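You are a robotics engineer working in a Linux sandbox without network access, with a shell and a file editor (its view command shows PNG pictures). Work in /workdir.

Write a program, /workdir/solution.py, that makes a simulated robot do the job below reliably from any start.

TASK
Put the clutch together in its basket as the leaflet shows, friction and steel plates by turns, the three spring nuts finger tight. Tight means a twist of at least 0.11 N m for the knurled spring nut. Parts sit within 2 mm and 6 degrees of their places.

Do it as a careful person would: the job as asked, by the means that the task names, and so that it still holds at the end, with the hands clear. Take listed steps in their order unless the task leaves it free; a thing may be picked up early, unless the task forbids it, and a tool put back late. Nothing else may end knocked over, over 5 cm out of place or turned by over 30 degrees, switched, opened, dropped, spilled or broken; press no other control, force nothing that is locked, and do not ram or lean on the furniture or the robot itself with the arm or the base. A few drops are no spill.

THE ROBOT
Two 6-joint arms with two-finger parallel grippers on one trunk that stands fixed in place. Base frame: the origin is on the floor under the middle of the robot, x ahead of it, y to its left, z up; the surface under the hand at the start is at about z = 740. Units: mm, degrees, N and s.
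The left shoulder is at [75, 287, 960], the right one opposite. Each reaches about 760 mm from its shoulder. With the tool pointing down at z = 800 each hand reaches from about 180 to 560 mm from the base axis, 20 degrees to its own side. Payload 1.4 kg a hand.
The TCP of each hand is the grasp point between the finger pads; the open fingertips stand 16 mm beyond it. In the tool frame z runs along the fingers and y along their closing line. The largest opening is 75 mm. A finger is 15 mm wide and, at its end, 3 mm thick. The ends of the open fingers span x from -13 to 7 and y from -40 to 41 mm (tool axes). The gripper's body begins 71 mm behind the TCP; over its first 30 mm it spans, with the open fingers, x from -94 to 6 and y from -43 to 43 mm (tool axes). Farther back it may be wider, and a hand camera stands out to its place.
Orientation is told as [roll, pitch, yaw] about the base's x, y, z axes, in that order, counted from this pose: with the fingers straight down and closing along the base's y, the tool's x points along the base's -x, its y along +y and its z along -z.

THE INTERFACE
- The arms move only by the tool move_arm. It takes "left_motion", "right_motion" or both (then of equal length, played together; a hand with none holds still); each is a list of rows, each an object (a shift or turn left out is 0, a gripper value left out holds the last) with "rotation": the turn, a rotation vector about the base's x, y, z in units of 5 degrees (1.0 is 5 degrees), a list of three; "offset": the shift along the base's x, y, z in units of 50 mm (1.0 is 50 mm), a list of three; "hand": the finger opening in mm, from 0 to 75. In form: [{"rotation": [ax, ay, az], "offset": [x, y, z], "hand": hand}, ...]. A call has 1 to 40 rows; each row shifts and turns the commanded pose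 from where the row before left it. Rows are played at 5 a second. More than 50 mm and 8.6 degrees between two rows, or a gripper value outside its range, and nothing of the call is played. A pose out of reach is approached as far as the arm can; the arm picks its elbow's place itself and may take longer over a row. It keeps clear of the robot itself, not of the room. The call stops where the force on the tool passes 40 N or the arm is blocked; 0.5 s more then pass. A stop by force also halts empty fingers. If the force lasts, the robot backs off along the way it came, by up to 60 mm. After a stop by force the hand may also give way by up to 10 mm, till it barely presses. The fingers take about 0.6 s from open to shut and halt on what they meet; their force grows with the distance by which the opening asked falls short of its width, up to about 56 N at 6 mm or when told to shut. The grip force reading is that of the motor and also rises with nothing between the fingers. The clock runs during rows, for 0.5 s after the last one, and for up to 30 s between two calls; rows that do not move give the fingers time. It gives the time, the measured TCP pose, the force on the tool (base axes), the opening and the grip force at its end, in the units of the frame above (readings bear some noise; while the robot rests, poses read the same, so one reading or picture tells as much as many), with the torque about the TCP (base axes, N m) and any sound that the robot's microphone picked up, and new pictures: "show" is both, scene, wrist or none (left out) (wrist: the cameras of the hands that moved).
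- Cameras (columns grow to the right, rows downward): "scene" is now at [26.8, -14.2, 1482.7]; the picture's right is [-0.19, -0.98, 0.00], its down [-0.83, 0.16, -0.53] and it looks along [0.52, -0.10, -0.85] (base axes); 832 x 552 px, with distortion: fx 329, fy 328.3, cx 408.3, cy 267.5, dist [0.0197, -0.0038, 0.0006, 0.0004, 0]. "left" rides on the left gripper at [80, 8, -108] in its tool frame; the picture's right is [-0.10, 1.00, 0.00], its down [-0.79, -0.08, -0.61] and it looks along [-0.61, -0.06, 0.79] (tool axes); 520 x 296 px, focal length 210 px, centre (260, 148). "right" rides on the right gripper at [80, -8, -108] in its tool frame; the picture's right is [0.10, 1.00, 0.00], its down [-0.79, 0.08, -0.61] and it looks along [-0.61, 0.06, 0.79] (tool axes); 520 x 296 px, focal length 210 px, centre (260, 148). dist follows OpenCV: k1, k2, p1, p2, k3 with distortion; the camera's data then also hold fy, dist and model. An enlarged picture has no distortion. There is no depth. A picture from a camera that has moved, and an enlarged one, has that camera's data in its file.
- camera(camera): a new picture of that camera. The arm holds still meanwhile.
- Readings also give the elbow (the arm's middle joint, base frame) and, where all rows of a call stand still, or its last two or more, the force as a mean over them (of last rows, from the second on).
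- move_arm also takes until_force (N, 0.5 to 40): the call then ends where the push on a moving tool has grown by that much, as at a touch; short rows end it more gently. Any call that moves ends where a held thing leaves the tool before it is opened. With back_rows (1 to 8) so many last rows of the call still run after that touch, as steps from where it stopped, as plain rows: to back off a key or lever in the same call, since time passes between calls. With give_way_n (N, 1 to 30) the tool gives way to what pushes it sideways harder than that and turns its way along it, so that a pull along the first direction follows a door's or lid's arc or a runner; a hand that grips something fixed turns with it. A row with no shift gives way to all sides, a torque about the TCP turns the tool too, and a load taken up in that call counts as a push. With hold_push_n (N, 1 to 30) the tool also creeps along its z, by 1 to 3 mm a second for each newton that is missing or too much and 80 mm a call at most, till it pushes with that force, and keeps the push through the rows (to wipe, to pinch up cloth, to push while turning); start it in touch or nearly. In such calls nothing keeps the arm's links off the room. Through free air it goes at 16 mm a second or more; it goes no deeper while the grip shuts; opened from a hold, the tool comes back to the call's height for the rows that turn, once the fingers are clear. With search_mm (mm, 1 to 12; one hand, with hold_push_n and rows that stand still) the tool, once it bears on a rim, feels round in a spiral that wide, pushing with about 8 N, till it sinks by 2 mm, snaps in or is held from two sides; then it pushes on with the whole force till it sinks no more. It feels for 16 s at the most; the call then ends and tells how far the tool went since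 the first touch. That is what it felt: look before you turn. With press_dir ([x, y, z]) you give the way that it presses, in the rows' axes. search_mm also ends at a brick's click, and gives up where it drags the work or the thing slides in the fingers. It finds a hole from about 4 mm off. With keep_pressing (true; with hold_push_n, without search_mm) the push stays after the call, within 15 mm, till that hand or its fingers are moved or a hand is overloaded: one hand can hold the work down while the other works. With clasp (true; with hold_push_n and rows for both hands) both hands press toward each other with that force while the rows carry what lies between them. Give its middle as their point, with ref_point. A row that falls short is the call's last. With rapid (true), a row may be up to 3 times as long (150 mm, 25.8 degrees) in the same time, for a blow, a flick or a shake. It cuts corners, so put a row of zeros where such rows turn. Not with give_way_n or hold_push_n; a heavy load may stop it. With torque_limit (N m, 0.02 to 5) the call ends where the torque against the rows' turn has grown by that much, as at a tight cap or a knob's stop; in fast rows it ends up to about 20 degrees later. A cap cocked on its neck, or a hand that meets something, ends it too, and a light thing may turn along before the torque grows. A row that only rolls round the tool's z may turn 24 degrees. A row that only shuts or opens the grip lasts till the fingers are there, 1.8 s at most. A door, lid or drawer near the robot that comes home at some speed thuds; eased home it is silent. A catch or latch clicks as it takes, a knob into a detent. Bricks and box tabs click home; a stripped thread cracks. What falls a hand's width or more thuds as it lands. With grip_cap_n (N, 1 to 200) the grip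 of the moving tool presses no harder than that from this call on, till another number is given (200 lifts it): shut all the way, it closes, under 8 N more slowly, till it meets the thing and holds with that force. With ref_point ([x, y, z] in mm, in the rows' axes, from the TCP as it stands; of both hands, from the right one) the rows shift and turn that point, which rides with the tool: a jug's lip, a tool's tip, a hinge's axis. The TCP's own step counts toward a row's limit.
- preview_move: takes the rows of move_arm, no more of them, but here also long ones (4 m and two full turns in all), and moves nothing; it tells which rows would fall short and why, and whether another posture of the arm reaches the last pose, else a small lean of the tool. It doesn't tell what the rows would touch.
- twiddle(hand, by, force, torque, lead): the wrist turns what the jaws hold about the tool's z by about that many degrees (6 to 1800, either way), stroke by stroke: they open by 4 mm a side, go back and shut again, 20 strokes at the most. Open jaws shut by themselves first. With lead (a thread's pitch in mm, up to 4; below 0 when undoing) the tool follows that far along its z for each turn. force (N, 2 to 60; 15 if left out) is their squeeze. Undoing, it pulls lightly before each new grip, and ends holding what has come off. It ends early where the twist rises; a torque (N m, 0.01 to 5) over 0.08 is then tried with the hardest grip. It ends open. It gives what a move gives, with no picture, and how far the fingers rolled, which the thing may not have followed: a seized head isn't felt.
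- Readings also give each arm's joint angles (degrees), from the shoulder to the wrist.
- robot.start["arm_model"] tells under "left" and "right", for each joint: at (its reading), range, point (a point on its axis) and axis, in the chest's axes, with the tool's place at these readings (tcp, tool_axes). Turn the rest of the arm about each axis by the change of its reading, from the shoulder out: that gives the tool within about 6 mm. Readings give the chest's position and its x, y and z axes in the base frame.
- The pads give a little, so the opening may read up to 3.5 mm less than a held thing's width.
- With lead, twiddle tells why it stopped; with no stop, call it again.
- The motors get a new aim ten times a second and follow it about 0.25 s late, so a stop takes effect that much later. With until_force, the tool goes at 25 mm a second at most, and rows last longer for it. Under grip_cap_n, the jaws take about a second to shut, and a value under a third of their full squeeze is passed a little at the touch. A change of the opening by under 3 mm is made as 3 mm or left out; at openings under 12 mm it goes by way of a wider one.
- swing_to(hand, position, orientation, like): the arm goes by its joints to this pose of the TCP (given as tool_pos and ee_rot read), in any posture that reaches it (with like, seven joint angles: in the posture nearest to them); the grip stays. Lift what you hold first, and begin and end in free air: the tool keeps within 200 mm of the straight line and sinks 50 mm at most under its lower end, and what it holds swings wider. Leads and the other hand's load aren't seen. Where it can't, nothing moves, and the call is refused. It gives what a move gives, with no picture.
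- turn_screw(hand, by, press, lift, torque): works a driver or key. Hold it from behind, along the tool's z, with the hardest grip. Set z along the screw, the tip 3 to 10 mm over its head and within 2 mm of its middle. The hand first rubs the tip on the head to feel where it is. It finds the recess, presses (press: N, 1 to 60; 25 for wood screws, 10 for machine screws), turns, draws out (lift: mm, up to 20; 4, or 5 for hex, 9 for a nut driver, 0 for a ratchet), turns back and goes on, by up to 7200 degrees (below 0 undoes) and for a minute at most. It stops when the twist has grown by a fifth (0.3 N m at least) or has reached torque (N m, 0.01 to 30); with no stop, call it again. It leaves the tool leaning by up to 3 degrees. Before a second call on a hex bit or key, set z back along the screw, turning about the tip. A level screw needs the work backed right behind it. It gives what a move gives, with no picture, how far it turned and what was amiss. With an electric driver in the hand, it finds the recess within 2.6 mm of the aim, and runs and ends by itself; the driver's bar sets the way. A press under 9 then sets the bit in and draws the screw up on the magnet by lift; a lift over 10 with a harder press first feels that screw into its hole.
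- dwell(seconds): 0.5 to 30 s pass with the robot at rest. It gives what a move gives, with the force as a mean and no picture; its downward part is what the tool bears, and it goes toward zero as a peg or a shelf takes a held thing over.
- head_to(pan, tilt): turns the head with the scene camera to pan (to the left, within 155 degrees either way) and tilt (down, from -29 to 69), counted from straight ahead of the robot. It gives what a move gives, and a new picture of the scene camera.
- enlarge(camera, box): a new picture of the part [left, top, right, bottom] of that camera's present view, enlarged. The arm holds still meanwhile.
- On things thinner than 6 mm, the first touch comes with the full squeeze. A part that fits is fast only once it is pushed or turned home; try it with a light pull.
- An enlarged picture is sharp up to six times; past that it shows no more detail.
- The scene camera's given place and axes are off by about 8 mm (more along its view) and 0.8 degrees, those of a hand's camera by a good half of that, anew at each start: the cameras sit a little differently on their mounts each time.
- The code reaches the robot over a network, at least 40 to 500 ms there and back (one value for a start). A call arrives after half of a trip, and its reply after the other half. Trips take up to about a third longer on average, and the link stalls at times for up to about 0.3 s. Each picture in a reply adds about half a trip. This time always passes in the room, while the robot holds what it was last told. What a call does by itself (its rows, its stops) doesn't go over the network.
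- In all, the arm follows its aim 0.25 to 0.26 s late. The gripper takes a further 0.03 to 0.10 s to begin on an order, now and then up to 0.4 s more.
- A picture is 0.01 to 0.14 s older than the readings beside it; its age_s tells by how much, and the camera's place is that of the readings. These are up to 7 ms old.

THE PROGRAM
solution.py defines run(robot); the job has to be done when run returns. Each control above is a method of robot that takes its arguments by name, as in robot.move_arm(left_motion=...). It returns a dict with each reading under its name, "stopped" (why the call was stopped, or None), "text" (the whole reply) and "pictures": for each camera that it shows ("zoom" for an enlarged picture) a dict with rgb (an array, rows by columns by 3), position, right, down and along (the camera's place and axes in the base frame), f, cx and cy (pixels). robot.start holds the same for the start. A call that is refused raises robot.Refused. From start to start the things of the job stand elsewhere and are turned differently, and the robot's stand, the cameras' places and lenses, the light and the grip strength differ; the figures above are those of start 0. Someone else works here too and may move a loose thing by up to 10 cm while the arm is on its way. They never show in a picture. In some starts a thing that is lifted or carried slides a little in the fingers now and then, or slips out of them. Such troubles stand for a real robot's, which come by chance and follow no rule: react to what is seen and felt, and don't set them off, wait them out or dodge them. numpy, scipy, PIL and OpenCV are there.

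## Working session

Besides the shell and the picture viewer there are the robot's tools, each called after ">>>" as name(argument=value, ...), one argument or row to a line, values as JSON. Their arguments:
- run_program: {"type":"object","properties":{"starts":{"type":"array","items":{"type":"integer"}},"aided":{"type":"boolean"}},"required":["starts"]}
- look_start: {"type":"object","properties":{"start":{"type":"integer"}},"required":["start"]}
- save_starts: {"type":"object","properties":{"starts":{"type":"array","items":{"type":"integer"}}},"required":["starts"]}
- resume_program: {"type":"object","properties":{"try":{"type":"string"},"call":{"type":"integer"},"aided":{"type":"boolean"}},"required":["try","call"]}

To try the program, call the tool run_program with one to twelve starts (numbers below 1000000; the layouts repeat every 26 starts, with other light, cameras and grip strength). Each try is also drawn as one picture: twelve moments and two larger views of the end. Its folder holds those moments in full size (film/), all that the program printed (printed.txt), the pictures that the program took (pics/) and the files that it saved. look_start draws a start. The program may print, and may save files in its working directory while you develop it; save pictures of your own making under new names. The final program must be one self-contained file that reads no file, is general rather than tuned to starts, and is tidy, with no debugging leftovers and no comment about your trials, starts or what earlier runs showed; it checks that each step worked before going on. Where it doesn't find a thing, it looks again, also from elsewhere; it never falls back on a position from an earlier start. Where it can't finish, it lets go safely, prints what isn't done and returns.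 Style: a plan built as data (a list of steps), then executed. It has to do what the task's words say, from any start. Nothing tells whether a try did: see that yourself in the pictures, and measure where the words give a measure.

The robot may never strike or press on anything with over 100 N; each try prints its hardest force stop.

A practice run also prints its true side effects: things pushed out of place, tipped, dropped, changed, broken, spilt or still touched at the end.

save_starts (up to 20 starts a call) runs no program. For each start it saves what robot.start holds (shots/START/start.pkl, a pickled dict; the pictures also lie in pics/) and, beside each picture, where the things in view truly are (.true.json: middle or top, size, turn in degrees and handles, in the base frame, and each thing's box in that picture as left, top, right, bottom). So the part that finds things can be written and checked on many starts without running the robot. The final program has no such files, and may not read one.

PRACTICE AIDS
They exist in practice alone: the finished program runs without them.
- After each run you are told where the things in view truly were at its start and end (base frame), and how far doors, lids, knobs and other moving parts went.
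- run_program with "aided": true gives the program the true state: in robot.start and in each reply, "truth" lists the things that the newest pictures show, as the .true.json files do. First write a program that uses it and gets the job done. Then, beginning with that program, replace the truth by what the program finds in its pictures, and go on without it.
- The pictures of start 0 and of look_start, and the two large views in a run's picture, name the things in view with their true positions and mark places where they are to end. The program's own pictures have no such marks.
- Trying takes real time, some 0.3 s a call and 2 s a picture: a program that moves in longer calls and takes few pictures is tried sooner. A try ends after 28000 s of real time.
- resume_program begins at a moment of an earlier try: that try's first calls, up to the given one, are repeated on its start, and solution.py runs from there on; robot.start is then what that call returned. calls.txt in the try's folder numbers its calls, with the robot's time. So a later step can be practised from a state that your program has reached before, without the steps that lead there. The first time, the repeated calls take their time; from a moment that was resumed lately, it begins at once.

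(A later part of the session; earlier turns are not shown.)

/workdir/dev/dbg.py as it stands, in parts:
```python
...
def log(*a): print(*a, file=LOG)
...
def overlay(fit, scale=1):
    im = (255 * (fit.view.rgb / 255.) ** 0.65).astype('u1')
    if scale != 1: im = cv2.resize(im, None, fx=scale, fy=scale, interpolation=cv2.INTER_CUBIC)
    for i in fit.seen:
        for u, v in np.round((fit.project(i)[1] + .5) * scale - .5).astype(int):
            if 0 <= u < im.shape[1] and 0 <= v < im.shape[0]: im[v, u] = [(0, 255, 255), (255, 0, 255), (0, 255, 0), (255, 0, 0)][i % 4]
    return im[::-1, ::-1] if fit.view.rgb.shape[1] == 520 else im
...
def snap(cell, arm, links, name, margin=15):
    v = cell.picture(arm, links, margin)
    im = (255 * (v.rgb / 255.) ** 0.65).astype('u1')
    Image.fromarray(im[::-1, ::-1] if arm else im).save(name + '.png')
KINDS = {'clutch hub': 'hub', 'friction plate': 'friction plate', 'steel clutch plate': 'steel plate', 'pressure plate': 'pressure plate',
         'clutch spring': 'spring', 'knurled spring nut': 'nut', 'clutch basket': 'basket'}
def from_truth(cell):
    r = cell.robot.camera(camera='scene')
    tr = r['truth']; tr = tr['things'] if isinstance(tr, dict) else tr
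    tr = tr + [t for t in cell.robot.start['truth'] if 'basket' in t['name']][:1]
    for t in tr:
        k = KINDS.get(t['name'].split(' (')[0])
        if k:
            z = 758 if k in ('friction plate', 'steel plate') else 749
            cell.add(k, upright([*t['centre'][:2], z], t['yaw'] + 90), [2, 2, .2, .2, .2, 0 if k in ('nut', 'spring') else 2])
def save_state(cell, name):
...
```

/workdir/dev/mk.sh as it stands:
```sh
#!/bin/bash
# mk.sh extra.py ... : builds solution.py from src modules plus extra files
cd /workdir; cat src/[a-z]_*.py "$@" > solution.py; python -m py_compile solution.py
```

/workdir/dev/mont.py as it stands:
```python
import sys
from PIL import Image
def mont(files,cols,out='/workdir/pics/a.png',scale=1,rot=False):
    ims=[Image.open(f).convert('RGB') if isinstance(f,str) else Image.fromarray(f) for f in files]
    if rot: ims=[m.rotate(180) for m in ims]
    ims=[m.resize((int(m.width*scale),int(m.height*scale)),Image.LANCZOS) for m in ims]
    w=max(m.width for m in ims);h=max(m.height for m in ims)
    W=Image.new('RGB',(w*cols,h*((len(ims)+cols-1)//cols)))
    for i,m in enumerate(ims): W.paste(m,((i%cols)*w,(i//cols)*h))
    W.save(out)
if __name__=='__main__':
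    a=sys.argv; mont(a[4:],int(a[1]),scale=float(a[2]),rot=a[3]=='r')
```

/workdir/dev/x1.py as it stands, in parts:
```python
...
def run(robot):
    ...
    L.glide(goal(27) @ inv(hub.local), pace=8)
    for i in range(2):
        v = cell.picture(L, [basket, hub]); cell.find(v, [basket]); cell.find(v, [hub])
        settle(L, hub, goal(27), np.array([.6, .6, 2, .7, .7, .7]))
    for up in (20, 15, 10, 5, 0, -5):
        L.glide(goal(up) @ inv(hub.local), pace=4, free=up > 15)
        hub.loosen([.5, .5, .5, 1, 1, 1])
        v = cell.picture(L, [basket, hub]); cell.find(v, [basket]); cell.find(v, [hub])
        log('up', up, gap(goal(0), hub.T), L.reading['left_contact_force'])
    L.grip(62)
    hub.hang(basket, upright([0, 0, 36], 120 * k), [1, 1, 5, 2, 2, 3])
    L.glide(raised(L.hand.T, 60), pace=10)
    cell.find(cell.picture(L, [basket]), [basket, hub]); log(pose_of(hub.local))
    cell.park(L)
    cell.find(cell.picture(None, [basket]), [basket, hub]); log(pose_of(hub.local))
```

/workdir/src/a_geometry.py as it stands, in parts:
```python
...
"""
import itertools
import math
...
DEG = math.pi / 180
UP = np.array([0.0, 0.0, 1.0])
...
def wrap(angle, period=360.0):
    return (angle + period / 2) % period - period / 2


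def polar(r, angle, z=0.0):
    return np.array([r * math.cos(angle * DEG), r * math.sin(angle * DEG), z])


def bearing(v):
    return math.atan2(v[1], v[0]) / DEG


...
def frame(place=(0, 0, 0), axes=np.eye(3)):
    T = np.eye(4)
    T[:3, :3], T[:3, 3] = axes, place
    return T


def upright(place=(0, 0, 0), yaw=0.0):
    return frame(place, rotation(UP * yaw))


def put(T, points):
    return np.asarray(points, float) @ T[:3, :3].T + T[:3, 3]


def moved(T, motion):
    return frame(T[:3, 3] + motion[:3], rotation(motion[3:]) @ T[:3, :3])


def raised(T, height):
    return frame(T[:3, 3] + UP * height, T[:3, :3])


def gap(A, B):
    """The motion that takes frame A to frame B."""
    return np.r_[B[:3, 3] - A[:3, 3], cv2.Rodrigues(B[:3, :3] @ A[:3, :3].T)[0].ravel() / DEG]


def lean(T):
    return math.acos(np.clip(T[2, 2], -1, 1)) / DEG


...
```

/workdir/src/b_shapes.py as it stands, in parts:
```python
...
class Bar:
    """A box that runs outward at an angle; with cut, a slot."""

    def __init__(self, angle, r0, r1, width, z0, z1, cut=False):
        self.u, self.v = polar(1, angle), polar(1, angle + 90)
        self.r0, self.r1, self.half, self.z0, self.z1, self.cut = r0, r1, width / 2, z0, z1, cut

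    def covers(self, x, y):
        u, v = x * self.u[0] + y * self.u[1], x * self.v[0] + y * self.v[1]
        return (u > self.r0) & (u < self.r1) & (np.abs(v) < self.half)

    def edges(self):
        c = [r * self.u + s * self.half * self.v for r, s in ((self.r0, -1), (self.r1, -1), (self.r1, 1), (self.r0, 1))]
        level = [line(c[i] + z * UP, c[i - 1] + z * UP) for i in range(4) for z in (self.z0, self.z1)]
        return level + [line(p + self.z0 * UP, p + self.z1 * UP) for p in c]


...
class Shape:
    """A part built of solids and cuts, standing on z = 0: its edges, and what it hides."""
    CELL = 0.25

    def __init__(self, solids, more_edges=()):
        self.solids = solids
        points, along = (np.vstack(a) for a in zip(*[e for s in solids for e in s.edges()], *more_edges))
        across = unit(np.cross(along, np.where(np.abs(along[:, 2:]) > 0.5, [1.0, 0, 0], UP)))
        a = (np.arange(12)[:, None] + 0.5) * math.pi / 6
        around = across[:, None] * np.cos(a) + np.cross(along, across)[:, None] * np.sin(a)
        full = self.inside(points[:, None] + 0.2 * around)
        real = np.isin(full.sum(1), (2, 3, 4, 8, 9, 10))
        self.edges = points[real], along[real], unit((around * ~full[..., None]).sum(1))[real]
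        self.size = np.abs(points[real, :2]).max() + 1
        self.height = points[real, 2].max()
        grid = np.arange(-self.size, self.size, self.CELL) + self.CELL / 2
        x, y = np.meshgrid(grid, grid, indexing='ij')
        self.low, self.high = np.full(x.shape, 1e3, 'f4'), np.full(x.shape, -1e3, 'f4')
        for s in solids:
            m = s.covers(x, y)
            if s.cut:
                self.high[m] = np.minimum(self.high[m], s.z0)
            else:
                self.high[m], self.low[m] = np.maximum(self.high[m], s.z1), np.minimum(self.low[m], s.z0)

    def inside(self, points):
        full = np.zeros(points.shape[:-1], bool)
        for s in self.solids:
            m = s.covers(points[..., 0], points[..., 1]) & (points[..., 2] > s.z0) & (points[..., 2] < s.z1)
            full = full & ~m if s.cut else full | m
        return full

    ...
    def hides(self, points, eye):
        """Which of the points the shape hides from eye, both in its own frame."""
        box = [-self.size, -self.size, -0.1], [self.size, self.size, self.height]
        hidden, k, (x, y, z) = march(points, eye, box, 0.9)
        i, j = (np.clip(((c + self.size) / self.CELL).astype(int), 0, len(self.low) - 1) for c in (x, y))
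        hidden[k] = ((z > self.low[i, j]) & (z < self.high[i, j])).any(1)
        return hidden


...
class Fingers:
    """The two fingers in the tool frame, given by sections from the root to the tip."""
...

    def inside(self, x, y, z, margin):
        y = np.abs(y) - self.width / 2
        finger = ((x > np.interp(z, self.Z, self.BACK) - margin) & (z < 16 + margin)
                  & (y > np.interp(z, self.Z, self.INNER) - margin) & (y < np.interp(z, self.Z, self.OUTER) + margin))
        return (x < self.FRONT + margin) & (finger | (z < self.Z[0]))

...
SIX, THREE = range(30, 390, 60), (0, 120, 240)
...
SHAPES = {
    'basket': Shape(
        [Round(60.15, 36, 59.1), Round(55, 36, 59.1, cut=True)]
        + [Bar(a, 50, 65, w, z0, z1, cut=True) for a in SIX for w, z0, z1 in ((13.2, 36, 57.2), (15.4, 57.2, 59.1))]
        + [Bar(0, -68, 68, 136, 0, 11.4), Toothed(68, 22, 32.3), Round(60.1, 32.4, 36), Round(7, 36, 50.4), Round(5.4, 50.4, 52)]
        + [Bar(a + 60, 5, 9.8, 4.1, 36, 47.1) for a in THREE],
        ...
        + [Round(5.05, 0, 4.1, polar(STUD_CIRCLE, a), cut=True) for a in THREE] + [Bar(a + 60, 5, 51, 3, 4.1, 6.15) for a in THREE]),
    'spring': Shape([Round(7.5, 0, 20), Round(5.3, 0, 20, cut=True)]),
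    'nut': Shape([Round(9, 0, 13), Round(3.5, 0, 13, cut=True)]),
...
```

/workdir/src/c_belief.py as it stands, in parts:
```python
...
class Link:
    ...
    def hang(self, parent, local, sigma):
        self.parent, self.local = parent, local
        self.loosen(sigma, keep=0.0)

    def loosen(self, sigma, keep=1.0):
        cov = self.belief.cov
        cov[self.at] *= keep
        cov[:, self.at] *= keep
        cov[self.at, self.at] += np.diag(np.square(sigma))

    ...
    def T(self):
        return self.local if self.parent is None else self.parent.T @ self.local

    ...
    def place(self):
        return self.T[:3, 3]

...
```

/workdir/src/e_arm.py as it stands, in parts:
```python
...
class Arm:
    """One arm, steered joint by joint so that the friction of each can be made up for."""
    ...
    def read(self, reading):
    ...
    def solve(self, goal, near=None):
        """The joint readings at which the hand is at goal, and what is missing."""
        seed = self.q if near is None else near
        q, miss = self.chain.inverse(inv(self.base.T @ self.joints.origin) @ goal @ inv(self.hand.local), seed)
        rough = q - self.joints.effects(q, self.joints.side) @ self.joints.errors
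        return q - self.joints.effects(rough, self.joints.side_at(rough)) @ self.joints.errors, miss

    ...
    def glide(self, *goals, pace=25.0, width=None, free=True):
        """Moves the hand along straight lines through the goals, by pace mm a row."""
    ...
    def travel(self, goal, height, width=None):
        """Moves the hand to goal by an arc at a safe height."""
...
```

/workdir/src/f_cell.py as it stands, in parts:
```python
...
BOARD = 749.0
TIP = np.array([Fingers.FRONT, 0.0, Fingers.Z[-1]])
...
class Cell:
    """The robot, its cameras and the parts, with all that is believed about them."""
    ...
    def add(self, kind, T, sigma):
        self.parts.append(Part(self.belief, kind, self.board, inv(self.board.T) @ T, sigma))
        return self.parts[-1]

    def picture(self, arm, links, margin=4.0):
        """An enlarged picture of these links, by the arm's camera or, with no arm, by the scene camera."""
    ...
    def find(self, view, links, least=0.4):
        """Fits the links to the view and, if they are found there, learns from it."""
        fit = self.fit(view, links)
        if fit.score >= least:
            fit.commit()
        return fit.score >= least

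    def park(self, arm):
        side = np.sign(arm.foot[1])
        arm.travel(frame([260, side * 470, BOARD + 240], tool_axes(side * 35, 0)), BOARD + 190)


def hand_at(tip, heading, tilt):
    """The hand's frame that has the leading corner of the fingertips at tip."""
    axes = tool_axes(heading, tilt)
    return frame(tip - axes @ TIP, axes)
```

View /workdir/pics/a.png

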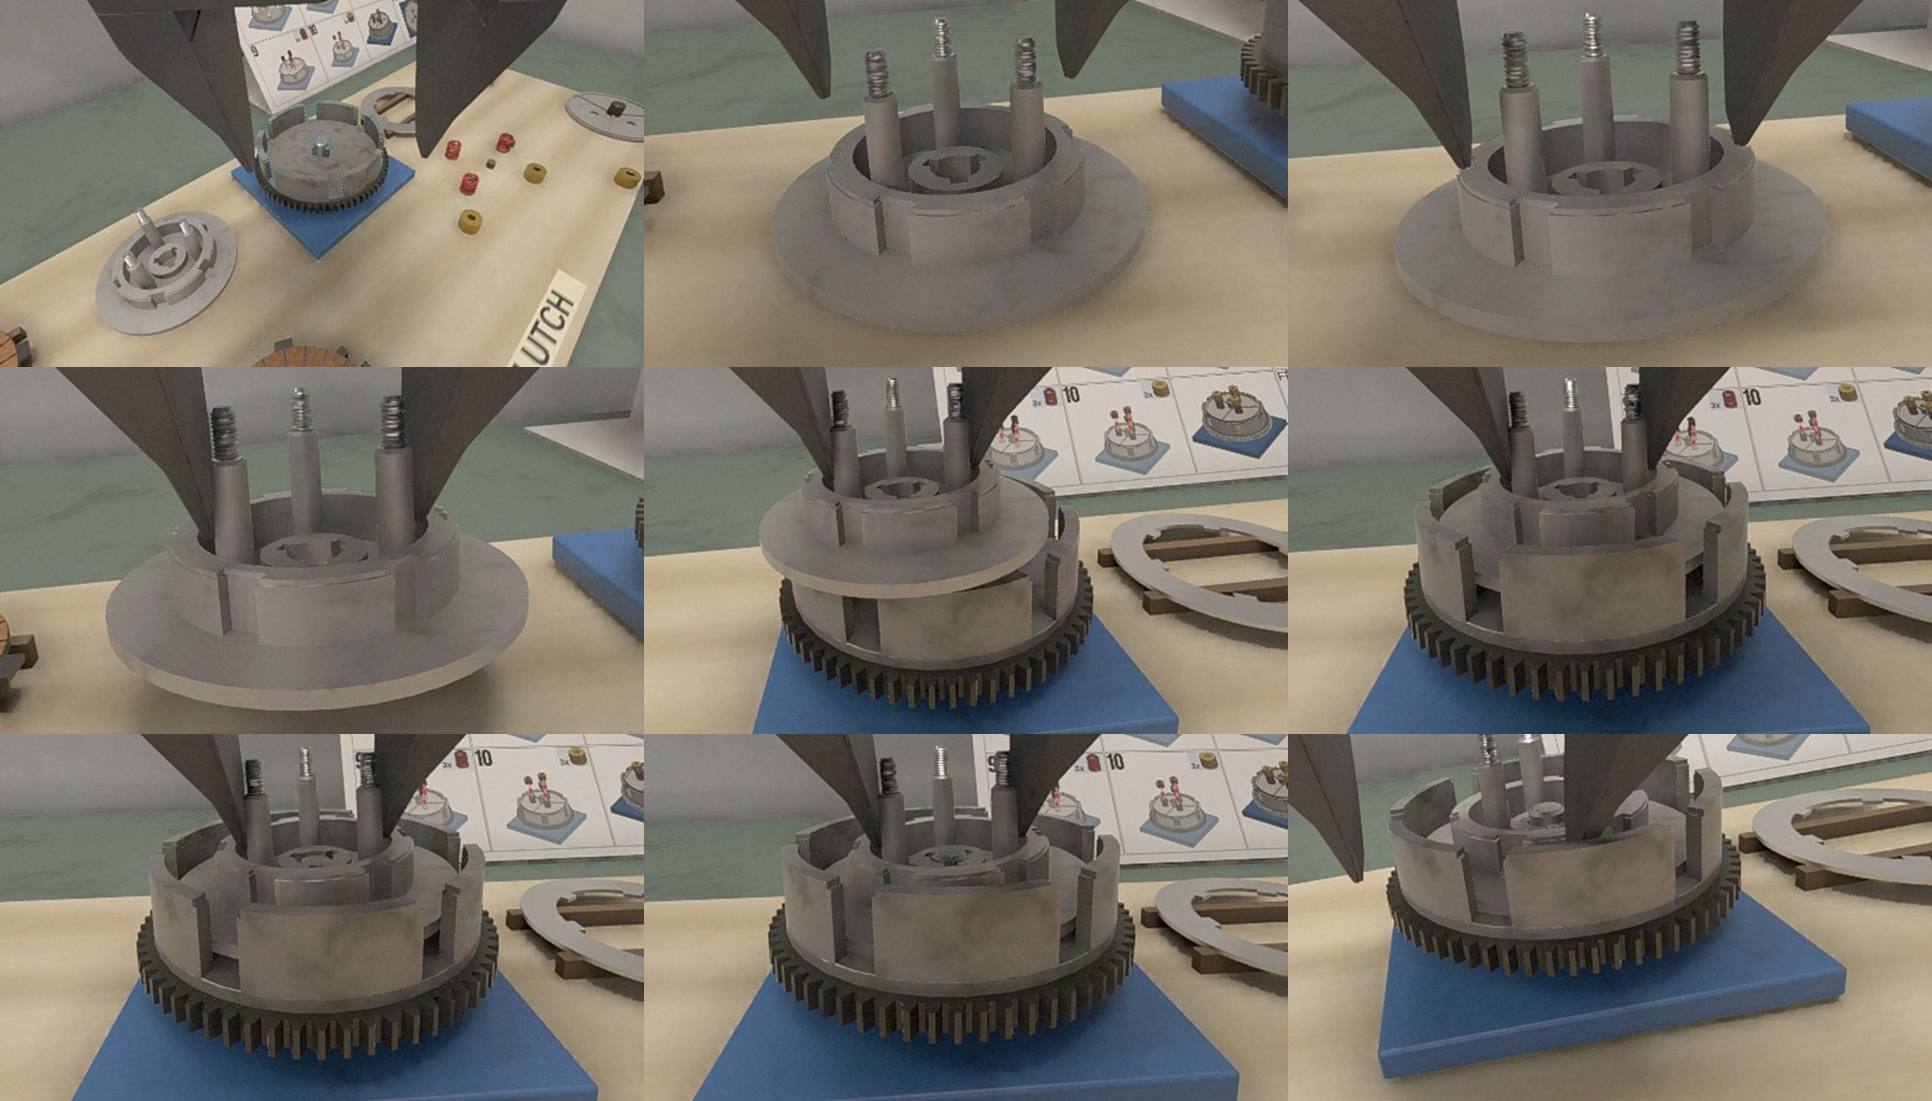

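```bash
cd /workdir && python - <<'E'
s=open('src/b_shapes.py').read()
s=s.replace('''        self.size = np.abs(points[real, :2]).max() + 1
''','''        self.size = np.abs(points[real, :2]).max() + 1 + self.MARGINS[-1]
''').replace('''    CELL = 0.25
''','''    CELL, MARGINS = 0.25, (0.5, 1.5, 3.0, 6.0)
''').replace('''    def inside(self, points):
        full''','''        discs = [cv2.getStructuringElement(cv2.MORPH_ELLIPSE, (int(2 * m / self.CELL) + 1,) * 2) for m in self.MARGINS]
        self.roofs = np.array([cv2.dilate(self.high, disc) + m for disc, m in zip(discs, self.MARGINS)])

    def cell(self, c):
        return np.clip(((c + self.size) / self.CELL).astype(int), 0, len(self.low) - 1)

    def clearance(self, points):
        """The widest of the margins by which all these points can come down past the shape; 0 for none."""
        free = (points[:, 2] > self.roofs[:, self.cell(points[:, 0]), self.cell(points[:, 1])]).all(1)
        return max(np.array(self.MARGINS)[free], default=0.0)

    def inside(self, points):
        full''').replace('''(np.clip(((c + self.size) / self.CELL).astype(int), 0, len(self.low) - 1) for c in (x, y))''','self.cell(x), self.cell(y)')
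s=s.replace('''        self.high[m], self.low[m] = np.maximum(self.high[m], s.z1), np.minimum(self.low[m], s.z0)

        discs''','''        self.high[m], self.low[m] = np.maximum(self.high[m], s.z1), np.minimum(self.low[m], s.z0)
        discs''')
s=s.replace('''    def inside(self, x, y, z, margin):''','''    @classmethod
    @functools.lru_cache(maxsize=None)
    def skin(cls, width):
        """Points all over the fingers at an opening, and over the gripper's front and its camera."""
        points = list(itertools.product((7, -45, -94), np.arange(-60, 61, 8), (-60, -80, -100)))
        points += itertools.product((66, 80, 94), (-22, -11, 0, 11, 22), (-122, -108, -97))
        for z in np.r_[np.arange(16, -11, -1.5), np.arange(-11, -60, -4)]:
            back, inner, outer = (np.interp(z, cls.Z, a) for a in (cls.BACK, cls.INNER, cls.OUTER))
            ys = width / 2 + np.linspace(inner, outer, int(2 + (outer - inner) / 3))
            points += itertools.product(np.linspace(back, cls.FRONT, 7), np.r_[ys, -ys], [z])
        return np.array(points, float)

    def inside(self, x, y, z, margin):''')
s=s.replace('''    def __init__(self, angle, r0, r1, width, z0, z1, cut=False):
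        self.u, self.v = polar(1, angle), polar(1, angle + 90)
''','''    def __init__(self, angle, r0, r1, width, z0, z1, cut=False, aside=0.0):
        self.u, self.v, self.aside = polar(1, angle), polar(1, angle + 90), aside
''').replace("(np.abs(v) < self.half)","(np.abs(v - self.aside) < self.half)").replace(
'''        c = [r * self.u + s * self.half * self.v for r, s in ((self.r0, -1), (self.r1, -1), (self.r1, 1), (self.r0, 1))]''',
'''        c = [r * self.u + (self.aside + side * self.half) * self.v
             for r, side in ((self.r0, -1), (self.r1, -1), (self.r1, 1), (self.r0, 1))]''')
s=s.replace("    'spring': Shape(","    'rails': Shape([Bar(90, -58, 58, 6, 0, 9, aside=x) for x in (-20, 20)]),\n    'spring': Shape(")
open('src/b_shapes.py','w').write(s)
s=open('src/a_geometry.py').read()
s=s.replace("import itertools","import collections\nimport functools\nimport itertools")
open('src/a_geometry.py','w').write(s)
s=open('dev/dbg.py').read()
s=s.replace("im[v, u] = [","im[v:v + scale, u:u + scale] = [")
s=s.replace("""            cell.add(k, upright([*t['centre'][:2], z]""","""            if z == 758: cell.add('rails', upright([*t['centre'][:2], 749]), [2, 2, .2, .2, .2, 2])
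            cell.add(k, upright([*t['centre'][:2], z]""")
open('dev/dbg.py','w').write(s)
E
cat > src/g_plan.py <<'E'

# ------------------------------------------------------------------------------------------------------ grip planning

Grip = collections.namedtuple('Grip', 'frame width opening cost')
Move = collections.namedtuple('Move', 'cost arm grip turn drop')
TILTS = (10, 20, 28, 35, 41, 46, 50, 54, 58)
SYMMETRY = {'hub': 120, 'friction plate': 60, 'steel plate': 60, 'pressure plate': 120, 'spring': 15, 'nut': 15}


def pinch(middle, heading, tilt, depth):
    """The hand's frame that has middle between the pads, the fingertips reaching so far below it."""
    slope, height = math.tan(tilt * DEG), min(depth, 6.0)
    ahead = (min(height / slope, 12 * math.cos(tilt * DEG)) - height * slope) / 2
    return hand_at(np.array(middle) - polar(ahead, heading, depth), heading, tilt)


def grips_of(kind):
    """The ways to hold a part, in its own frame."""
    for tilt in TILTS:
        cost = ((tilt - 25) / 20) ** 2
        if kind == 'hub':
            for k in range(6):
                yield Grip(pinch(polar(11.25 if k % 2 else -11.25, 60 * k, 30), 60 * k, tilt, 6), 48, 60, cost)
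        elif kind in ('friction plate', 'steel plate'):
            inner, outer = (41.5, 59.9) if kind == 'friction plate' else (33.75, 54)
            for angle, side in itertools.product(SIX, (-90, 90)):
                site = polar((inner + outer) / 2, angle, 1)
                yield Grip(pinch(site, angle + side, tilt, 4.5), outer - inner, outer - inner + 10, cost)
        else:
            width, height = {'pressure plate': (15.9, 15), 'spring': (15, 15), 'nut': (18, 9)}[kind]
            for heading, slack in itertools.product(range(0, 360, 15), (12, 6)):
                yield Grip(pinch(UP * height, heading, tilt, 6), width, width + slack, cost + (12 - slack) / 3)


class Planner:
    """Rates poses of the hands by reach and by clearance."""
    CROWDING = {0.0: math.inf, 0.5: 4.0, 1.5: 1.5, 3.0: 0.5, 6.0: 0.0}

    def __init__(self, cell):
        self.cell, self.known = cell, {}

    def strain(self, arm, T):
        """How hard a pose is for the arm; infinite when it is out of reach."""
        key = (arm.side, *np.round(T[:3].ravel(), 1))
        if key not in self.known:
            outward = bearing(T[:3, 3] - arm.foot)
            swing = wrap(bearing(T[:3, 1]) - 90 - outward)
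            cost = math.inf
            if abs(swing) < 85 and norm((T[:3, 3] - arm.foot)[:2]) < 770:
                q, miss = arm.solve(T, np.array([outward, 45, 80, 20, 90, 0]))
                room = np.minimum(q - arm.chain.range[:, 0], arm.chain.range[:, 1] - q)
                if miss < 0.5 and room.min() > 6 and q[2] > 18:
                    cost = (swing / 45) ** 2 + (max(0, 50 - q[2]) / 14) ** 2 + (max(0, 18 - room.min()) / 8) ** 2
            self.known[key] = cost
        return self.known[key]

    def crowding(self, T, width, things):
        """How near the hand comes to the board and to things, given as (shape, frame)."""
        points = put(T, Fingers.skin(round(width)))
        if points[:, 2].min() < self.cell.board.place[2] + 0.5:
            return math.inf
        near = [(shape, F) for shape, F in things if norm((F[:3, 3] - T[:3, 3])[:2]) < shape.size + 170]
        return sum(self.CROWDING[shape.clearance(put(inv(F), points))] for shape, F in near)

    def moves(self, part, start, goal, drops, others):
        """The ways to bring a part from start to goal and to let it go there from one of these heights, best first."""
        found = []
        for arm, grip in itertools.product(self.cell.arms, grips_of(part.kind)):
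            take = start @ grip.frame
            cost = grip.cost + self.strain(arm, take)
            if cost < math.inf:
                cost += self.crowding(take, grip.opening, others + [(part.shape, start)])
            for turn in range(0, 360, SYMMETRY[part.kind]) if cost < math.inf else ():
                leave = goal @ upright(yaw=turn) @ grip.frame
                key = (arm.side, 'leave', *np.round(leave[:3].ravel(), 1))
                if key not in self.known:
                    self.known[key] = self.leaving(arm, leave, grip, drops, others)
                found.append(Move(cost + self.known[key][0], arm, grip, turn, self.known[key][1]))
        return sorted((m for m in found if m.cost < math.inf), key=lambda m: m.cost)

    def leaving(self, arm, T, grip, drops, others):
        strain = self.strain(arm, raised(T, drops[0]))
        if strain == math.inf:
            return strain, drops[0]
        return min((strain + 0.5 * (drop - drops[0]) + self.crowding(raised(T, drop), grip.width + 4, others), drop)
                   for drop in drops)

E
cat > dev/off.py <<'E'
import os
os.environ['OMP_NUM_THREADS']=os.environ['OPENBLAS_NUM_THREADS']='1'
import glob,pickle,json,time,sys
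for f in sorted(glob.glob('/workdir/src/[a-z]_*.py')): exec(compile(open(f).read(),f,'exec'))
sys.path.insert(0,'/workdir/dev')
from mont import mont
np.set_printoptions(precision=2, suppress=True, linewidth=200)
KINDS = {'clutch hub': 'hub', 'friction plate': 'friction plate', 'steel clutch plate': 'steel plate', 'pressure plate': 'pressure plate',
         'clutch spring': 'spring', 'knurled spring nut': 'nut', 'clutch basket': 'basket'}
class Fake:
    def __init__(s,n): s.start=pickle.load(open(f'/workdir/shots/{n}/start.pkl','rb'))
def truth(n):
    out={}
    for c in('scene','left','right'):
        for t in json.load(open(f'/workdir/shots/{n}/pics/000_{c}.true.json'))['things']: out[t['name'],tuple(t['centre'])]=t
    return list(out.values())
def fake_cell(n,shift=(0,0)):
    cell=Cell(Fake(n))
    for t in truth(n):
        k=KINDS.get(t['name'])
        if k:
            z=758 if k in('friction plate','steel plate') else 749
            p=np.array(t['centre'][:2])+shift
            if z==758: cell.add('rails',upright([*p,749]),[2,2,.2,.2,.2,2])
            cell.add(k,upright([*p,z],t['yaw']+90),[2,2,.2,.2,.2,2])
    return cell
E
cat > dev/feas.py <<'E'
exec(open('/workdir/dev/off.py').read())
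for n,shift in [(i,(0,0)) for i in range(13)]+[(9,(15,-15)),(11,(0,50)),(11,(15,65))]:
    cell=fake_cell(n,shift);t=time.time()
    B=[p for p in cell.parts if p.kind=='basket'][0]
    seq=[('hub',[0,0,36],(0,))]+[(k,[0,0,z],tuple(np.arange(a,b,1.5)-z)) for k,z,a,b in(('friction plate',40,52,64),('steel plate',43.2,58,66),('friction plate',45.1,52,64),('steel plate',48.3,58,66),('friction plate',50.2,54,64))]+[('pressure plate',[0,0,54.3],(0,6,12,16))]+[('spring',polar(22.5,a,58.4),(0,5,10)) for a in THREE]+[('nut',polar(22.5,a,80),(0,)) for a in THREE]
    out=[]
    for k,pos,drops in seq:
        pl=Planner(cell);goal=B.T@frame(pos);best=None
        for p in cell.parts:
            if p.kind==k and p.parent is cell.board:
                m=pl.moves(p,p.T,goal,drops,[(o.shape,o.T) for o in cell.parts if o is not p])
                if m and(best is None or m[0].cost<best[1].cost): best=p,m[0]
        if best is None:
            out.append(k[:2]+' NONE');c=[p for p in cell.parts if p.kind==k and p.parent is cell.board]
            if c: c[0].hang(B,frame(pos),[1]*6)
            continue
        p,m=best;p.hang(B,frame(pos),[1]*6)
        out.append('%s%s t%d c%.0f z%.0f'%(k[:2],m.arm.side[0].upper(),round(math.degrees(math.acos(-m.grip.frame[2,2]))),m.cost,pos[2]+m.drop))
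    print(n,B.place[:2],' | '.join(out),'%.0fs'%(time.time()-t),flush=True)
E
python dev/feas.py
```

```text
0 [565. -50.] huL t41 c2 z36 | fr NONE | st NONE | fr NONE | st NONE | fr NONE | prR t35 c3 z54 | spR t35 c2 z58 | spL t35 c1 z58 | spR t35 c1 z58 | nuR t35 c1 z80 | nuR t28 c1 z80 | nuR t20 c1 z80 21s
1 [615.   0.] huL t41 c2 z36 | fr NONE | st NONE | fr NONE | st NONE | fr NONE | prR t46 c4 z54 | spL t46 c3 z58 | spL t35 c2 z58 | spR t35 c2 z58 | nuL t46 c2 z80 | nuL t35 c1 z80 | nuR t35 c1 z80 20s
2 [565.   0.] huL t41 c2 z36 | fr NONE | st NONE | fr NONE | st NONE | fr NONE | prR t35 c4 z54 | spL t35 c2 z58 | spL t35 c1 z58 | spR t35 c1 z58 | nuL t35 c1 z80 | nuL t28 c1 z80 | nuR t28 c1 z80 21s
3 [ 515. -100.] huL t41 c1 z36 | fr NONE | st NONE | fr NONE | st NONE | fr NONE | prR t20 c3 z54 | spR t28 c1 z58 | spL t35 c1 z58 | spR t35 c2 z58 | nuR t20 c1 z80 | nuR t28 c1 z80 | nuR t28 c1 z80 20s
4 [ 565. -100.] huR t41 c2 z36 | fr NONE | st NONE | fr NONE | st NONE | fr NONE | prR t35 c3 z54 | spR t28 c1 z58 | spR t28 c3 z58 | spR t35 c2 z58 | nuR t28 c1 z80 | nuR t20 c1 z80 | nuR t28 c1 z80 19s
5 [565.   0.] huL t35 c1 z36 | fr NONE | st NONE | fr NONE | st NONE | fr NONE | prR t35 c3 z54 | spR t35 c2 z58 | spL t35 c1 z58 | spR t35 c1 z58 | nuR t35 c1 z80 | nuL t28 c1 z80 | nuR t28 c1 z80 18s
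6 [615. -50.] huL t54 c3 z36 | fr NONE | st NONE | fr NONE | st NONE | fr NONE | prR t41 c4 z54 | spR t41 c2 z58 | spL t46 c3 z58 | spR t35 c2 z58 | nuR t41 c2 z80 | nuR t35 c1 z80 | nuR t35 c1 z80 17s
7 [615.   0.] huL t41 c2 z36 | fr NONE | st NONE | fr NONE | st NONE | fr NONE | prR t46 c4 z54 | spR t46 c3 z58 | spL t35 c2 z58 | spR t35 c2 z58 | nuL t46 c2 z80 | nuL t35 c1 z80 | nuR t35 c1 z80 18s
8 [615.   0.] huL t41 c2 z36 | fr NONE | st NONE | fr NONE | st NONE | fr NONE | prR t46 c4 z54 | spL t50 c2 z58 | spL t35 c2 z58 | spR t35 c2 z58 | nuL t50 c2 z80 | nuL t35 c1 z80 | nuR t35 c1 z80 19s
9 [ 615. -100.] huL t58 c4 z36 | fr NONE | st NONE | fr NONE | st NONE | fr NONE | prR t35 c4 z54 | spR t35 c2 z58 | spR t28 c3 z58 | spR t28 c2 z58 | nuR t35 c1 z80 | nuR t35 c1 z80 | nuR t28 c1 z80 17s
10 [ 615. -100.] huR t54 c3 z36 | fr NONE | st NONE | fr NONE | st NONE | fr NONE | prR t35 c3 z54 | spR t35 c2 z58 | spR t28 c3 z58 | spR t28 c2 z58 | nuR t41 c1 z80 | nuR t35 c1 z80 | nuR t28 c1 z80 16s
11 [615.  50.] huL t50 c3 z36 | fr NONE | st NONE | fr NONE | st NONE | fr NONE | prR t50 c4 z54 | spL t41 c2 z58 | spL t35 c2 z58 | spR t41 c2 z58 | nuL t41 c2 z80 | nuL t35 c1 z80 | nuL t35 c1 z80 20s
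12 [565.   0.] huL t35 c1 z36 | fr NONE | st NONE | fr NONE | st NONE | fr NONE | prR t35 c3 z54 | spL t35 c2 z58 | spL t35 c1 z58 | spR t35 c1 z58 | nuL t35 c1 z80 | nuL t28 c1 z80 | nuR t28 c1 z80 19s
9 [ 630. -115.] hu NONE | fr NONE | st NONE | fr NONE | st NONE | fr NONE | prR t35 c4 z54 | spR t41 c2 z58 | spL t54 c4 z58 | spR t35 c2 z58 | nuR t41 c2 z80 | nuR t35 c1 z80 | nuR t28 c1 z80 16s
11 [615. 100.] huL t50 c3 z36 | fr NONE | st NONE | fr NONE | st NONE | fr NONE | prR t54 c5 z54 | spL t35 c2 z58 | spL t28 c2 z58 | spL t28 c3 z58 | nuL t35 c1 z80 | nuL t28 c1 z80 | nuL t35 c1 z80 19s
11 [630. 115.] huL t54 c3 z36 | fr NONE | st NONE | fr NONE | st NONE | fr NONE | prL t46 c6 z54 | spL t41 c2 z58 | spL t35 c2 z58 | spR t54 c4 z58 | nuL t41 c1 z80 | nuL t28 c1 z80 | nuL t35 c1 z80 20s
```

```bash
cd /workdir && cat > /tmp/d.py <<'E'
exec(open('/workdir/dev/off.py').read())
cell=fake_cell(0);pl=Planner(cell)
p=[p for p in cell.parts if p.kind=='friction plate'][2]
for g in list(grips_of(p.kind))[36:48]:
    T=p.T@g.frame;pts=put(T,Fingers.skin(round(g.opening)))
    print(pl.strain(cell.arms[0],T),[(o.kind,o.shape.clearance(put(inv(o.T),pts))) for o in cell.parts if o.shape.clearance(put(inv(o.T),pts))<6],pts[:,2].min())
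print(SHAPES['rails'].size,SHAPES['friction plate'].size)
E
python /tmp/d.py
```

```text
0.6892641409004101 [('rails', np.float64(1.5)), ('friction plate', 0.0)] 754.5
inf [('rails', np.float64(1.5)), ('friction plate', 0.0), ('basket', np.float64(3.0))] 754.5
0.24821812035782537 [('friction plate', 0.0)] 754.5
inf [('friction plate', 0.0)] 754.5
inf [('rails', np.float64(1.5)), ('friction plate', 0.0)] 754.5
inf [('rails', np.float64(1.5)), ('friction plate', 0.0)] 754.5
inf [('rails', np.float64(1.5)), ('friction plate', 0.0)] 754.5
0.3085517375589387 [('rails', np.float64(1.5)), ('friction plate', 0.0)] 754.5
inf [('friction plate', 0.0)] 754.5
0.608032906209547 [('friction plate', 0.0)] 754.5
inf [('rails', np.float64(1.5)), ('friction plate', 0.0)] 754.5
inf [('rails', np.float64(1.5)), ('friction plate', 0.0)] 754.5
65.0 66.9
```

```bash
cd /workdir && python - <<'E'
s=open('src/b_shapes.py').read()
s=s.replace("        discs = [","        self.high[self.high <= self.low] = -1e3\n        discs = [")
open('src/b_shapes.py','w').write(s)
E
python dev/feas.py | cut -c1-150
```

```text
0 [565. -50.] huL t41 c2 z36 | frL t41 c6 z55 | stR t35 c4 z61 | frL t41 c6 z55 | stR t35 c4 z61 | frL t35 c5 z60 | prR t35 c3 z54 | spR t35 c2 z58 | 
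1 [615.   0.] huL t41 c2 z36 | frL t41 c6 z55 | stR t41 c4 z61 | frL t41 c6 z55 | stR t35 c4 z61 | frL t35 c5 z60 | prR t46 c4 z54 | spL t46 c3 z58 | 
2 [565.   0.] huL t41 c2 z36 | frL t41 c6 z55 | stR t35 c4 z61 | frL t41 c6 z55 | stR t35 c4 z61 | frL t35 c5 z60 | prR t35 c4 z54 | spL t35 c2 z58 | 
3 [ 515. -100.] huL t41 c1 z36 | frL t41 c6 z55 | stR t35 c4 z61 | frL t41 c6 z55 | stR t35 c4 z61 | frL t35 c6 z60 | prR t20 c3 z54 | spR t28 c1 z58 
4 [ 565. -100.] huR t41 c2 z36 | frL t41 c6 z55 | stR t35 c4 z61 | frL t41 c6 z55 | stR t35 c4 z61 | frR t35 c6 z60 | prR t35 c3 z54 | spR t28 c1 z58 
5 [565.   0.] huL t35 c1 z36 | frL t41 c6 z55 | stR t35 c4 z61 | frL t41 c6 z55 | stR t35 c4 z61 | frL t35 c5 z60 | prR t35 c3 z54 | spR t35 c2 z58 | 
6 [615. -50.] huL t54 c3 z36 | frL t41 c6 z55 | stR t35 c4 z61 | frL t41 c6 z55 | stR t35 c4 z61 | frR t35 c6 z60 | prR t41 c4 z54 | spR t41 c2 z58 | 
7 [615.   0.] huL t41 c2 z36 | frL t41 c6 z55 | stR t41 c4 z61 | frL t41 c6 z55 | stR t35 c4 z61 | frL t35 c5 z60 | prR t46 c4 z54 | spR t46 c3 z58 | 
8 [615.   0.] huL t41 c2 z36 | frL t41 c6 z55 | stR t41 c4 z61 | frL t41 c6 z55 | stR t35 c4 z61 | frL t35 c5 z60 | prR t46 c4 z54 | spL t50 c2 z58 | 
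9 [ 615. -100.] huL t58 c4 z36 | frR t41 c6 z55 | stR t35 c4 z61 | frR t41 c6 z55 | stR t35 c4 z61 | frL t46 c7 z60 | prR t35 c4 z54 | spR t35 c2 z58 
10 [ 615. -100.] huR t54 c3 z36 | frR t41 c6 z55 | stR t35 c4 z61 | frR t41 c6 z55 | stR t35 c4 z61 | frL t46 c7 z60 | prR t35 c3 z54 | spR t35 c2 z58
11 [615.  50.] huL t50 c3 z36 | frL t41 c6 z55 | stR t46 c4 z61 | frL t41 c6 z55 | stR t50 c5 z61 | frL t35 c5 z60 | prR t50 c4 z54 | spL t41 c2 z58 |
12 [565.   0.] huL t35 c1 z36 | frL t41 c6 z55 | stR t35 c4 z61 | frL t41 c6 z55 | stR t35 c4 z61 | frL t35 c5 z60 | prR t35 c3 z54 | spL t35 c2 z58 |
9 [ 630. -115.] hu NONE | frR t41 c6 z55 | stR t35 c4 z61 | frR t41 c6 z55 | stR t35 c4 z61 | frL t54 c9 z60 | prR t35 c4 z54 | spR t41 c2 z58 | spL t
11 [615. 100.] huL t50 c3 z36 | frL t41 c6 z55 | stR t50 c5 z61 | frL t41 c6 z55 | stR t50 c6 z61 | frL t35 c5 z60 | prR t54 c5 z54 | spL t35 c2 z58 |
11 [630. 115.] huL t54 c3 z36 | frL t41 c6 z55 | stL t50 c6 z61 | frL t41 c6 z55 | stR t54 c8 z61 | frL t35 c5 z60 | prL t46 c6 z54 | spL t41 c2 z58 |
```

```bash
cd /workdir && cat > src/h_handle.py <<'E'

# ---------------------------------------------------------------------------------------------------------- handling

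class Mishap(Exception):
    """Something went otherwise than planned; the step has to look again."""


class Handling(Cell):
    """Looking, taking and setting down."""
    SAFE = BOARD + 160
    FINE, COARSE = np.array([0.6, 0.6, 1.5, 0.8, 0.8, 0.7]), np.array([1.2, 1.2, 1.0, 1.5, 1.5, 1.5])

    def sight(self, arm, links):
        """Finds the links in one picture of the arm's camera, and what the hand holds too."""
        arm.hand.loosen([0.6] * 3 + [0.1] * 3)
        view = self.picture(arm, links + [arm.held] * bool(arm.held))
        if arm.held:
            arm.held.loosen([0.15] * 3 + [0.3] * 3)
            if not self.find(view, [arm.held]):
                arm.held.loosen([2, 1, 2, 6, 6, 6])
                if not self.find(view, [arm.held]):
                    raise Mishap(f'the {arm.held.kind} is not seen in the hand')
        if links and not self.find(view, links):
            arm.hand.loosen([3] * 3 + [0.6] * 3)
            if not self.find(view, links):
                raise Mishap(f'the {links[0].kind} is not seen where it was')

    def align(self, arm, link, goal, tolerance, watch, rounds=6):
        """Brings a link that rides on the hand to goal(), by turns of trimming and looking at the watched links."""
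        for attempt in range(rounds):
            self.sight(arm, watch)
            allowed = tolerance * (1 + 0.15 * attempt)
            if norm(gap(link.T, goal()) / allowed) < 1.3:
                return True
            for _ in range(5):
                arm.trim(link.T, goal(), tolerance)
                if norm(gap(link.T, goal()) / allowed) < 1.1:
                    break
        return False

    def take(self, arm, part, grip):
        """Grips the part and lifts it."""
        def goal(height=0.0):
            return raised(part.T @ grip.frame, height)
        above = part.shape.height - put(grip.frame, TIP)[2] + 4
        back = polar(-25, bearing(goal()[:3, 1]) - 90)
        arm.travel(moved(goal(above + 45), np.r_[back, 0, 0, 0]), self.SAFE, grip.opening)
        self.sight(arm, [part])
        arm.glide(goal(above), pace=15)
        self.align(arm, arm.hand, lambda: goal(above), self.COARSE * [1, 1, 2, 1, 1, 1], [part], 3)
        arm.glide(goal(), pace=5)
        self.align(arm, arm.hand, goal, self.COARSE, [part], 3)
        arm.grip(0)
        if abs(arm.width - grip.width + 1.5) > 3:
            raise Mishap(f'the fingers did not close on the {part.kind}')
        local = inv(arm.hand.T) @ part.T
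        local[1, 3] = inv(grip.frame)[1, 3]
        part.hang(arm.hand, local, [1, 0.7, 1, 2.5, 2.5, 2.5])
        arm.held = part
        arm.glide(raised(arm.hand.T, 40), pace=10)
        self.sight(arm, [])

    def carry(self, arm, goal, watch):
        """Brings the held part to goal() from above and lines it up there."""
        part = arm.held
        arm.travel(raised(goal(), 25) @ inv(part.local), self.SAFE)
        self.sight(arm, watch)
        arm.glide(goal() @ inv(part.local), pace=6)
        return self.align(arm, part, goal, self.FINE, watch)

    def let_go(self, arm, parent, local, sigma, opening):
        arm.grip(opening)
        arm.held.hang(parent, local, sigma)
        arm.held = None

E
cat > dev/x2.py <<'E'
_trim = Arm.trim
def trim(self, now, goal, tol):
    log('    trim', gap(now, goal)); _trim(self, now, goal, tol)
Arm.trim = trim
def run(robot):
    cell = Handling(robot); L, R = cell.arms
    for a in cell.arms: cell.park(a)
    from_truth(cell)
    basket = [p for p in cell.parts if p.kind == 'basket'][0]
    cell.find(cell.picture(None, [basket]), [basket])
    for p in cell.parts:
        if p.kind not in ('basket', 'rails'): cell.find(cell.picture(None, [p]), [p])
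    nat = lambda a, p: bearing(p - a.foot)
    for a in cell.arms:
        cell.find(cell.picture(a, [a.hand]), [a.hand])
        for back, up, tilt, off in ((130, 110, 15, 0), (60, 70, 35, 25), (40, 50, 45, -25)):
            h = nat(a, basket.place) + off
            a.travel(hand_at(basket.place + polar(-back, h, 59 + up), h, tilt), BOARD + 170)
            cell.sight(a, [basket])
        cell.park(a)
    hub = [p for p in cell.parts if p.kind == 'hub'][0]
    seq = [('hub', basket, [0, 0, 36], 26, (0,))]
    for k, z, a, b in (('friction plate', 40, 52, 64), ('steel plate', 43.5, 58, 66), ('friction plate', 45.5, 52, 64), ('steel plate', 49, 58, 66), ('friction plate', 51, 54, 64)):
        seq.append((k, basket if k[0] == 'f' else hub, [0, 0, z - 36 * (k[0] == 's')], 61.5 - z, tuple(np.arange(a, b, 1.5) - z)))
    seq += [('pressure plate', hub, [0, 0, 18.5], 35, (0, 6, 12, 16))] + [('spring', hub, polar(22.5, a, 22.6), 31, (0, 5, 10)) for a in THREE]
    done = []
    for k, parent, pos, entry, drops in seq:
        pl = Planner(cell); seat = frame(pos)
        part, m = min([(p, m) for p in cell.parts if p.kind == k and p not in done for m in pl.moves(p, p.T, parent.T @ seat, drops, [(o.shape, o.T) for o in cell.parts if o is not p])[:1]], key=lambda x: x[1].cost)
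        arm = m.arm; seat = seat @ upright(yaw=m.turn)
        log('=====', k, arm.side, m.cost, m.drop, 'tilt', 180 - lean(m.grip.frame), robot.start['clock'], arm.reading['clock'])
        cell.take(arm, part, m.grip)
        log('in hand', gap(inv(m.grip.frame), part.local), arm.width)
        watch = [basket] + done[:1] + done[1:][-1:]
        log('aligned', cell.carry(arm, lambda: raised(parent.T @ seat, entry), watch), gap(parent.T @ seat, part.T))
        if m.drop < entry - 1:
            arm.glide(raised(parent.T @ seat, m.drop) @ inv(part.local), pace=3, free=False)
            arm.hand.loosen([2] * 3 + [.3] * 3); part.loosen([.5] * 3 + [1.5] * 3)
            try: cell.sight(arm, watch)
            except Mishap as e: log(e)
            log('lowered', gap(parent.T @ seat, part.T), arm.reading[arm.side + '_contact_force'])
        cell.let_go(arm, parent, seat, [.7, .7, 5, 3, 3, 2], m.grip.width + 4)
        arm.glide(raised(arm.hand.T, 45), pace=8)
        done.append(part)
        snap(cell, arm, [part], 'w%d' % len(done))
        cell.park(arm)
        v = cell.picture(None, [basket]); cell.find(v, [basket]); cell.find(v, [part], .2)
        log('RESULT', k, gap(parent.T @ seat, part.T), [(t['centre'], t['yaw'], t['tilt']) for t in robot.camera(camera='scene')['truth'] if KINDS.get(t['name']) == k and t['centre'][2] > 780])
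    save_state(cell, 'state.pkl')
E
dev/mk.sh dev/dbg.py dev/x2.py
```

```text
(no output)
```

>>> run_program(
  starts=[4],
  aided=true,
)

```text
start 4: the program crashed; ended at 182 s after 169 calls; force stops 0; side effects: none; picture: runs/011_start4/film.png
truly, at the start (base frame, mm): clutch hub middle [580.0, 55.0, 775.0], turned -90.0 degrees; friction plate middle [580.0, 205.0, 760.0], turned -90.0 degrees; steel clutch plate middle [580.0, -255.0, 759.0], turned -90.0 degrees; friction plate middle [415.0, 205.0, 760.0], turned -90.0 degrees; steel clutch plate middle [580.0, -405.0, 759.0], turned -90.0 degrees; friction plate middle [415.0, 55.0, 760.0], turned -90.0 degrees; pressure plate middle [382.0, -440.0, 759.0], turned -172.0 degrees; clutch spring middle [450.0, -190.0, 759.0], turned -90.0 degrees; clutch spring middle [488.0, -225.0, 759.0], turned -79.0 degrees; clutch spring middle [453.0, -277.0, 759.0], turned 37.0 degrees; knurled spring nut middle [428.0, -152.0, 755.0], turned -176.0 degrees; knurled spring nut middle [411.0, -255.0, 755.0], turned 87.0 degrees; knurled spring nut middle [343.0, -313.0, 755.0], turned 14.0 degrees; clutch parts board middle [495.0, -100.0, 749.0], turned -90.0 degrees; clutch basket middle [565.0, -100.0, 778.0], turned -90.0 degrees
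truly, at the end (base frame, mm): clutch hub middle [565.0, -100.0, 811.0], turned -90.0 degrees; friction plate middle [565.0, -100.0, 791.0], turned -150.0 degrees; steel clutch plate middle [565.0, -100.0, 793.0], turned -31.0 degrees; friction plate middle [409.0, 181.0, 759.0], turned -84.0 degrees; steel clutch plate middle [580.0, -405.0, 759.0], turned -90.0 degrees; friction plate middle [415.0, 55.0, 760.0], turned -90.0 degrees; pressure plate middle [382.0, -440.0, 759.0], turned -172.0 degrees; clutch spring middle [450.0, -190.0, 759.0], turned -90.0 degrees; clutch spring middle [488.0, -225.0, 759.0], turned -79.0 degrees; clutch spring middle [453.0, -277.0, 759.0], turned 37.0 degrees; knurled spring nut middle [428.0, -152.0, 755.0], turned -176.0 degrees; knurled spring nut middle [411.0, -255.0, 755.0], turned 87.0 degrees; knurled spring nut middle [343.0, -313.0, 755.0], turned 14.0 degrees; clutch parts board middle [495.0, -100.0, 749.0], turned -90.0 degrees; clutch basket middle [565.0, -100.0, 778.0], turned -90.0 degrees
Traceback (most recent call last):
  File "solution.py", line 1072, in run
    log('aligned', cell.carry(arm, lambda: raised(parent.T @ seat, entry), watch), gap(parent.T @ seat, part.T))
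                   ~~~~~~~~~~^^^^^^^^^^^^^^^^^^^^^^^^^^^^^^^^^^^^^^^^^^^^^^^^^^^^
  File "solution.py", line 978, in carry
    self.sight(arm, watch)
    ~~~~~~~~~~^^^^^^^^^^^^
  File "solution.py", line 933, in sight
    raise Mishap(f'the {arm.held.kind} is not seen in the hand')
<run_path>.Mishap: the friction plate is not seen in the hand
```

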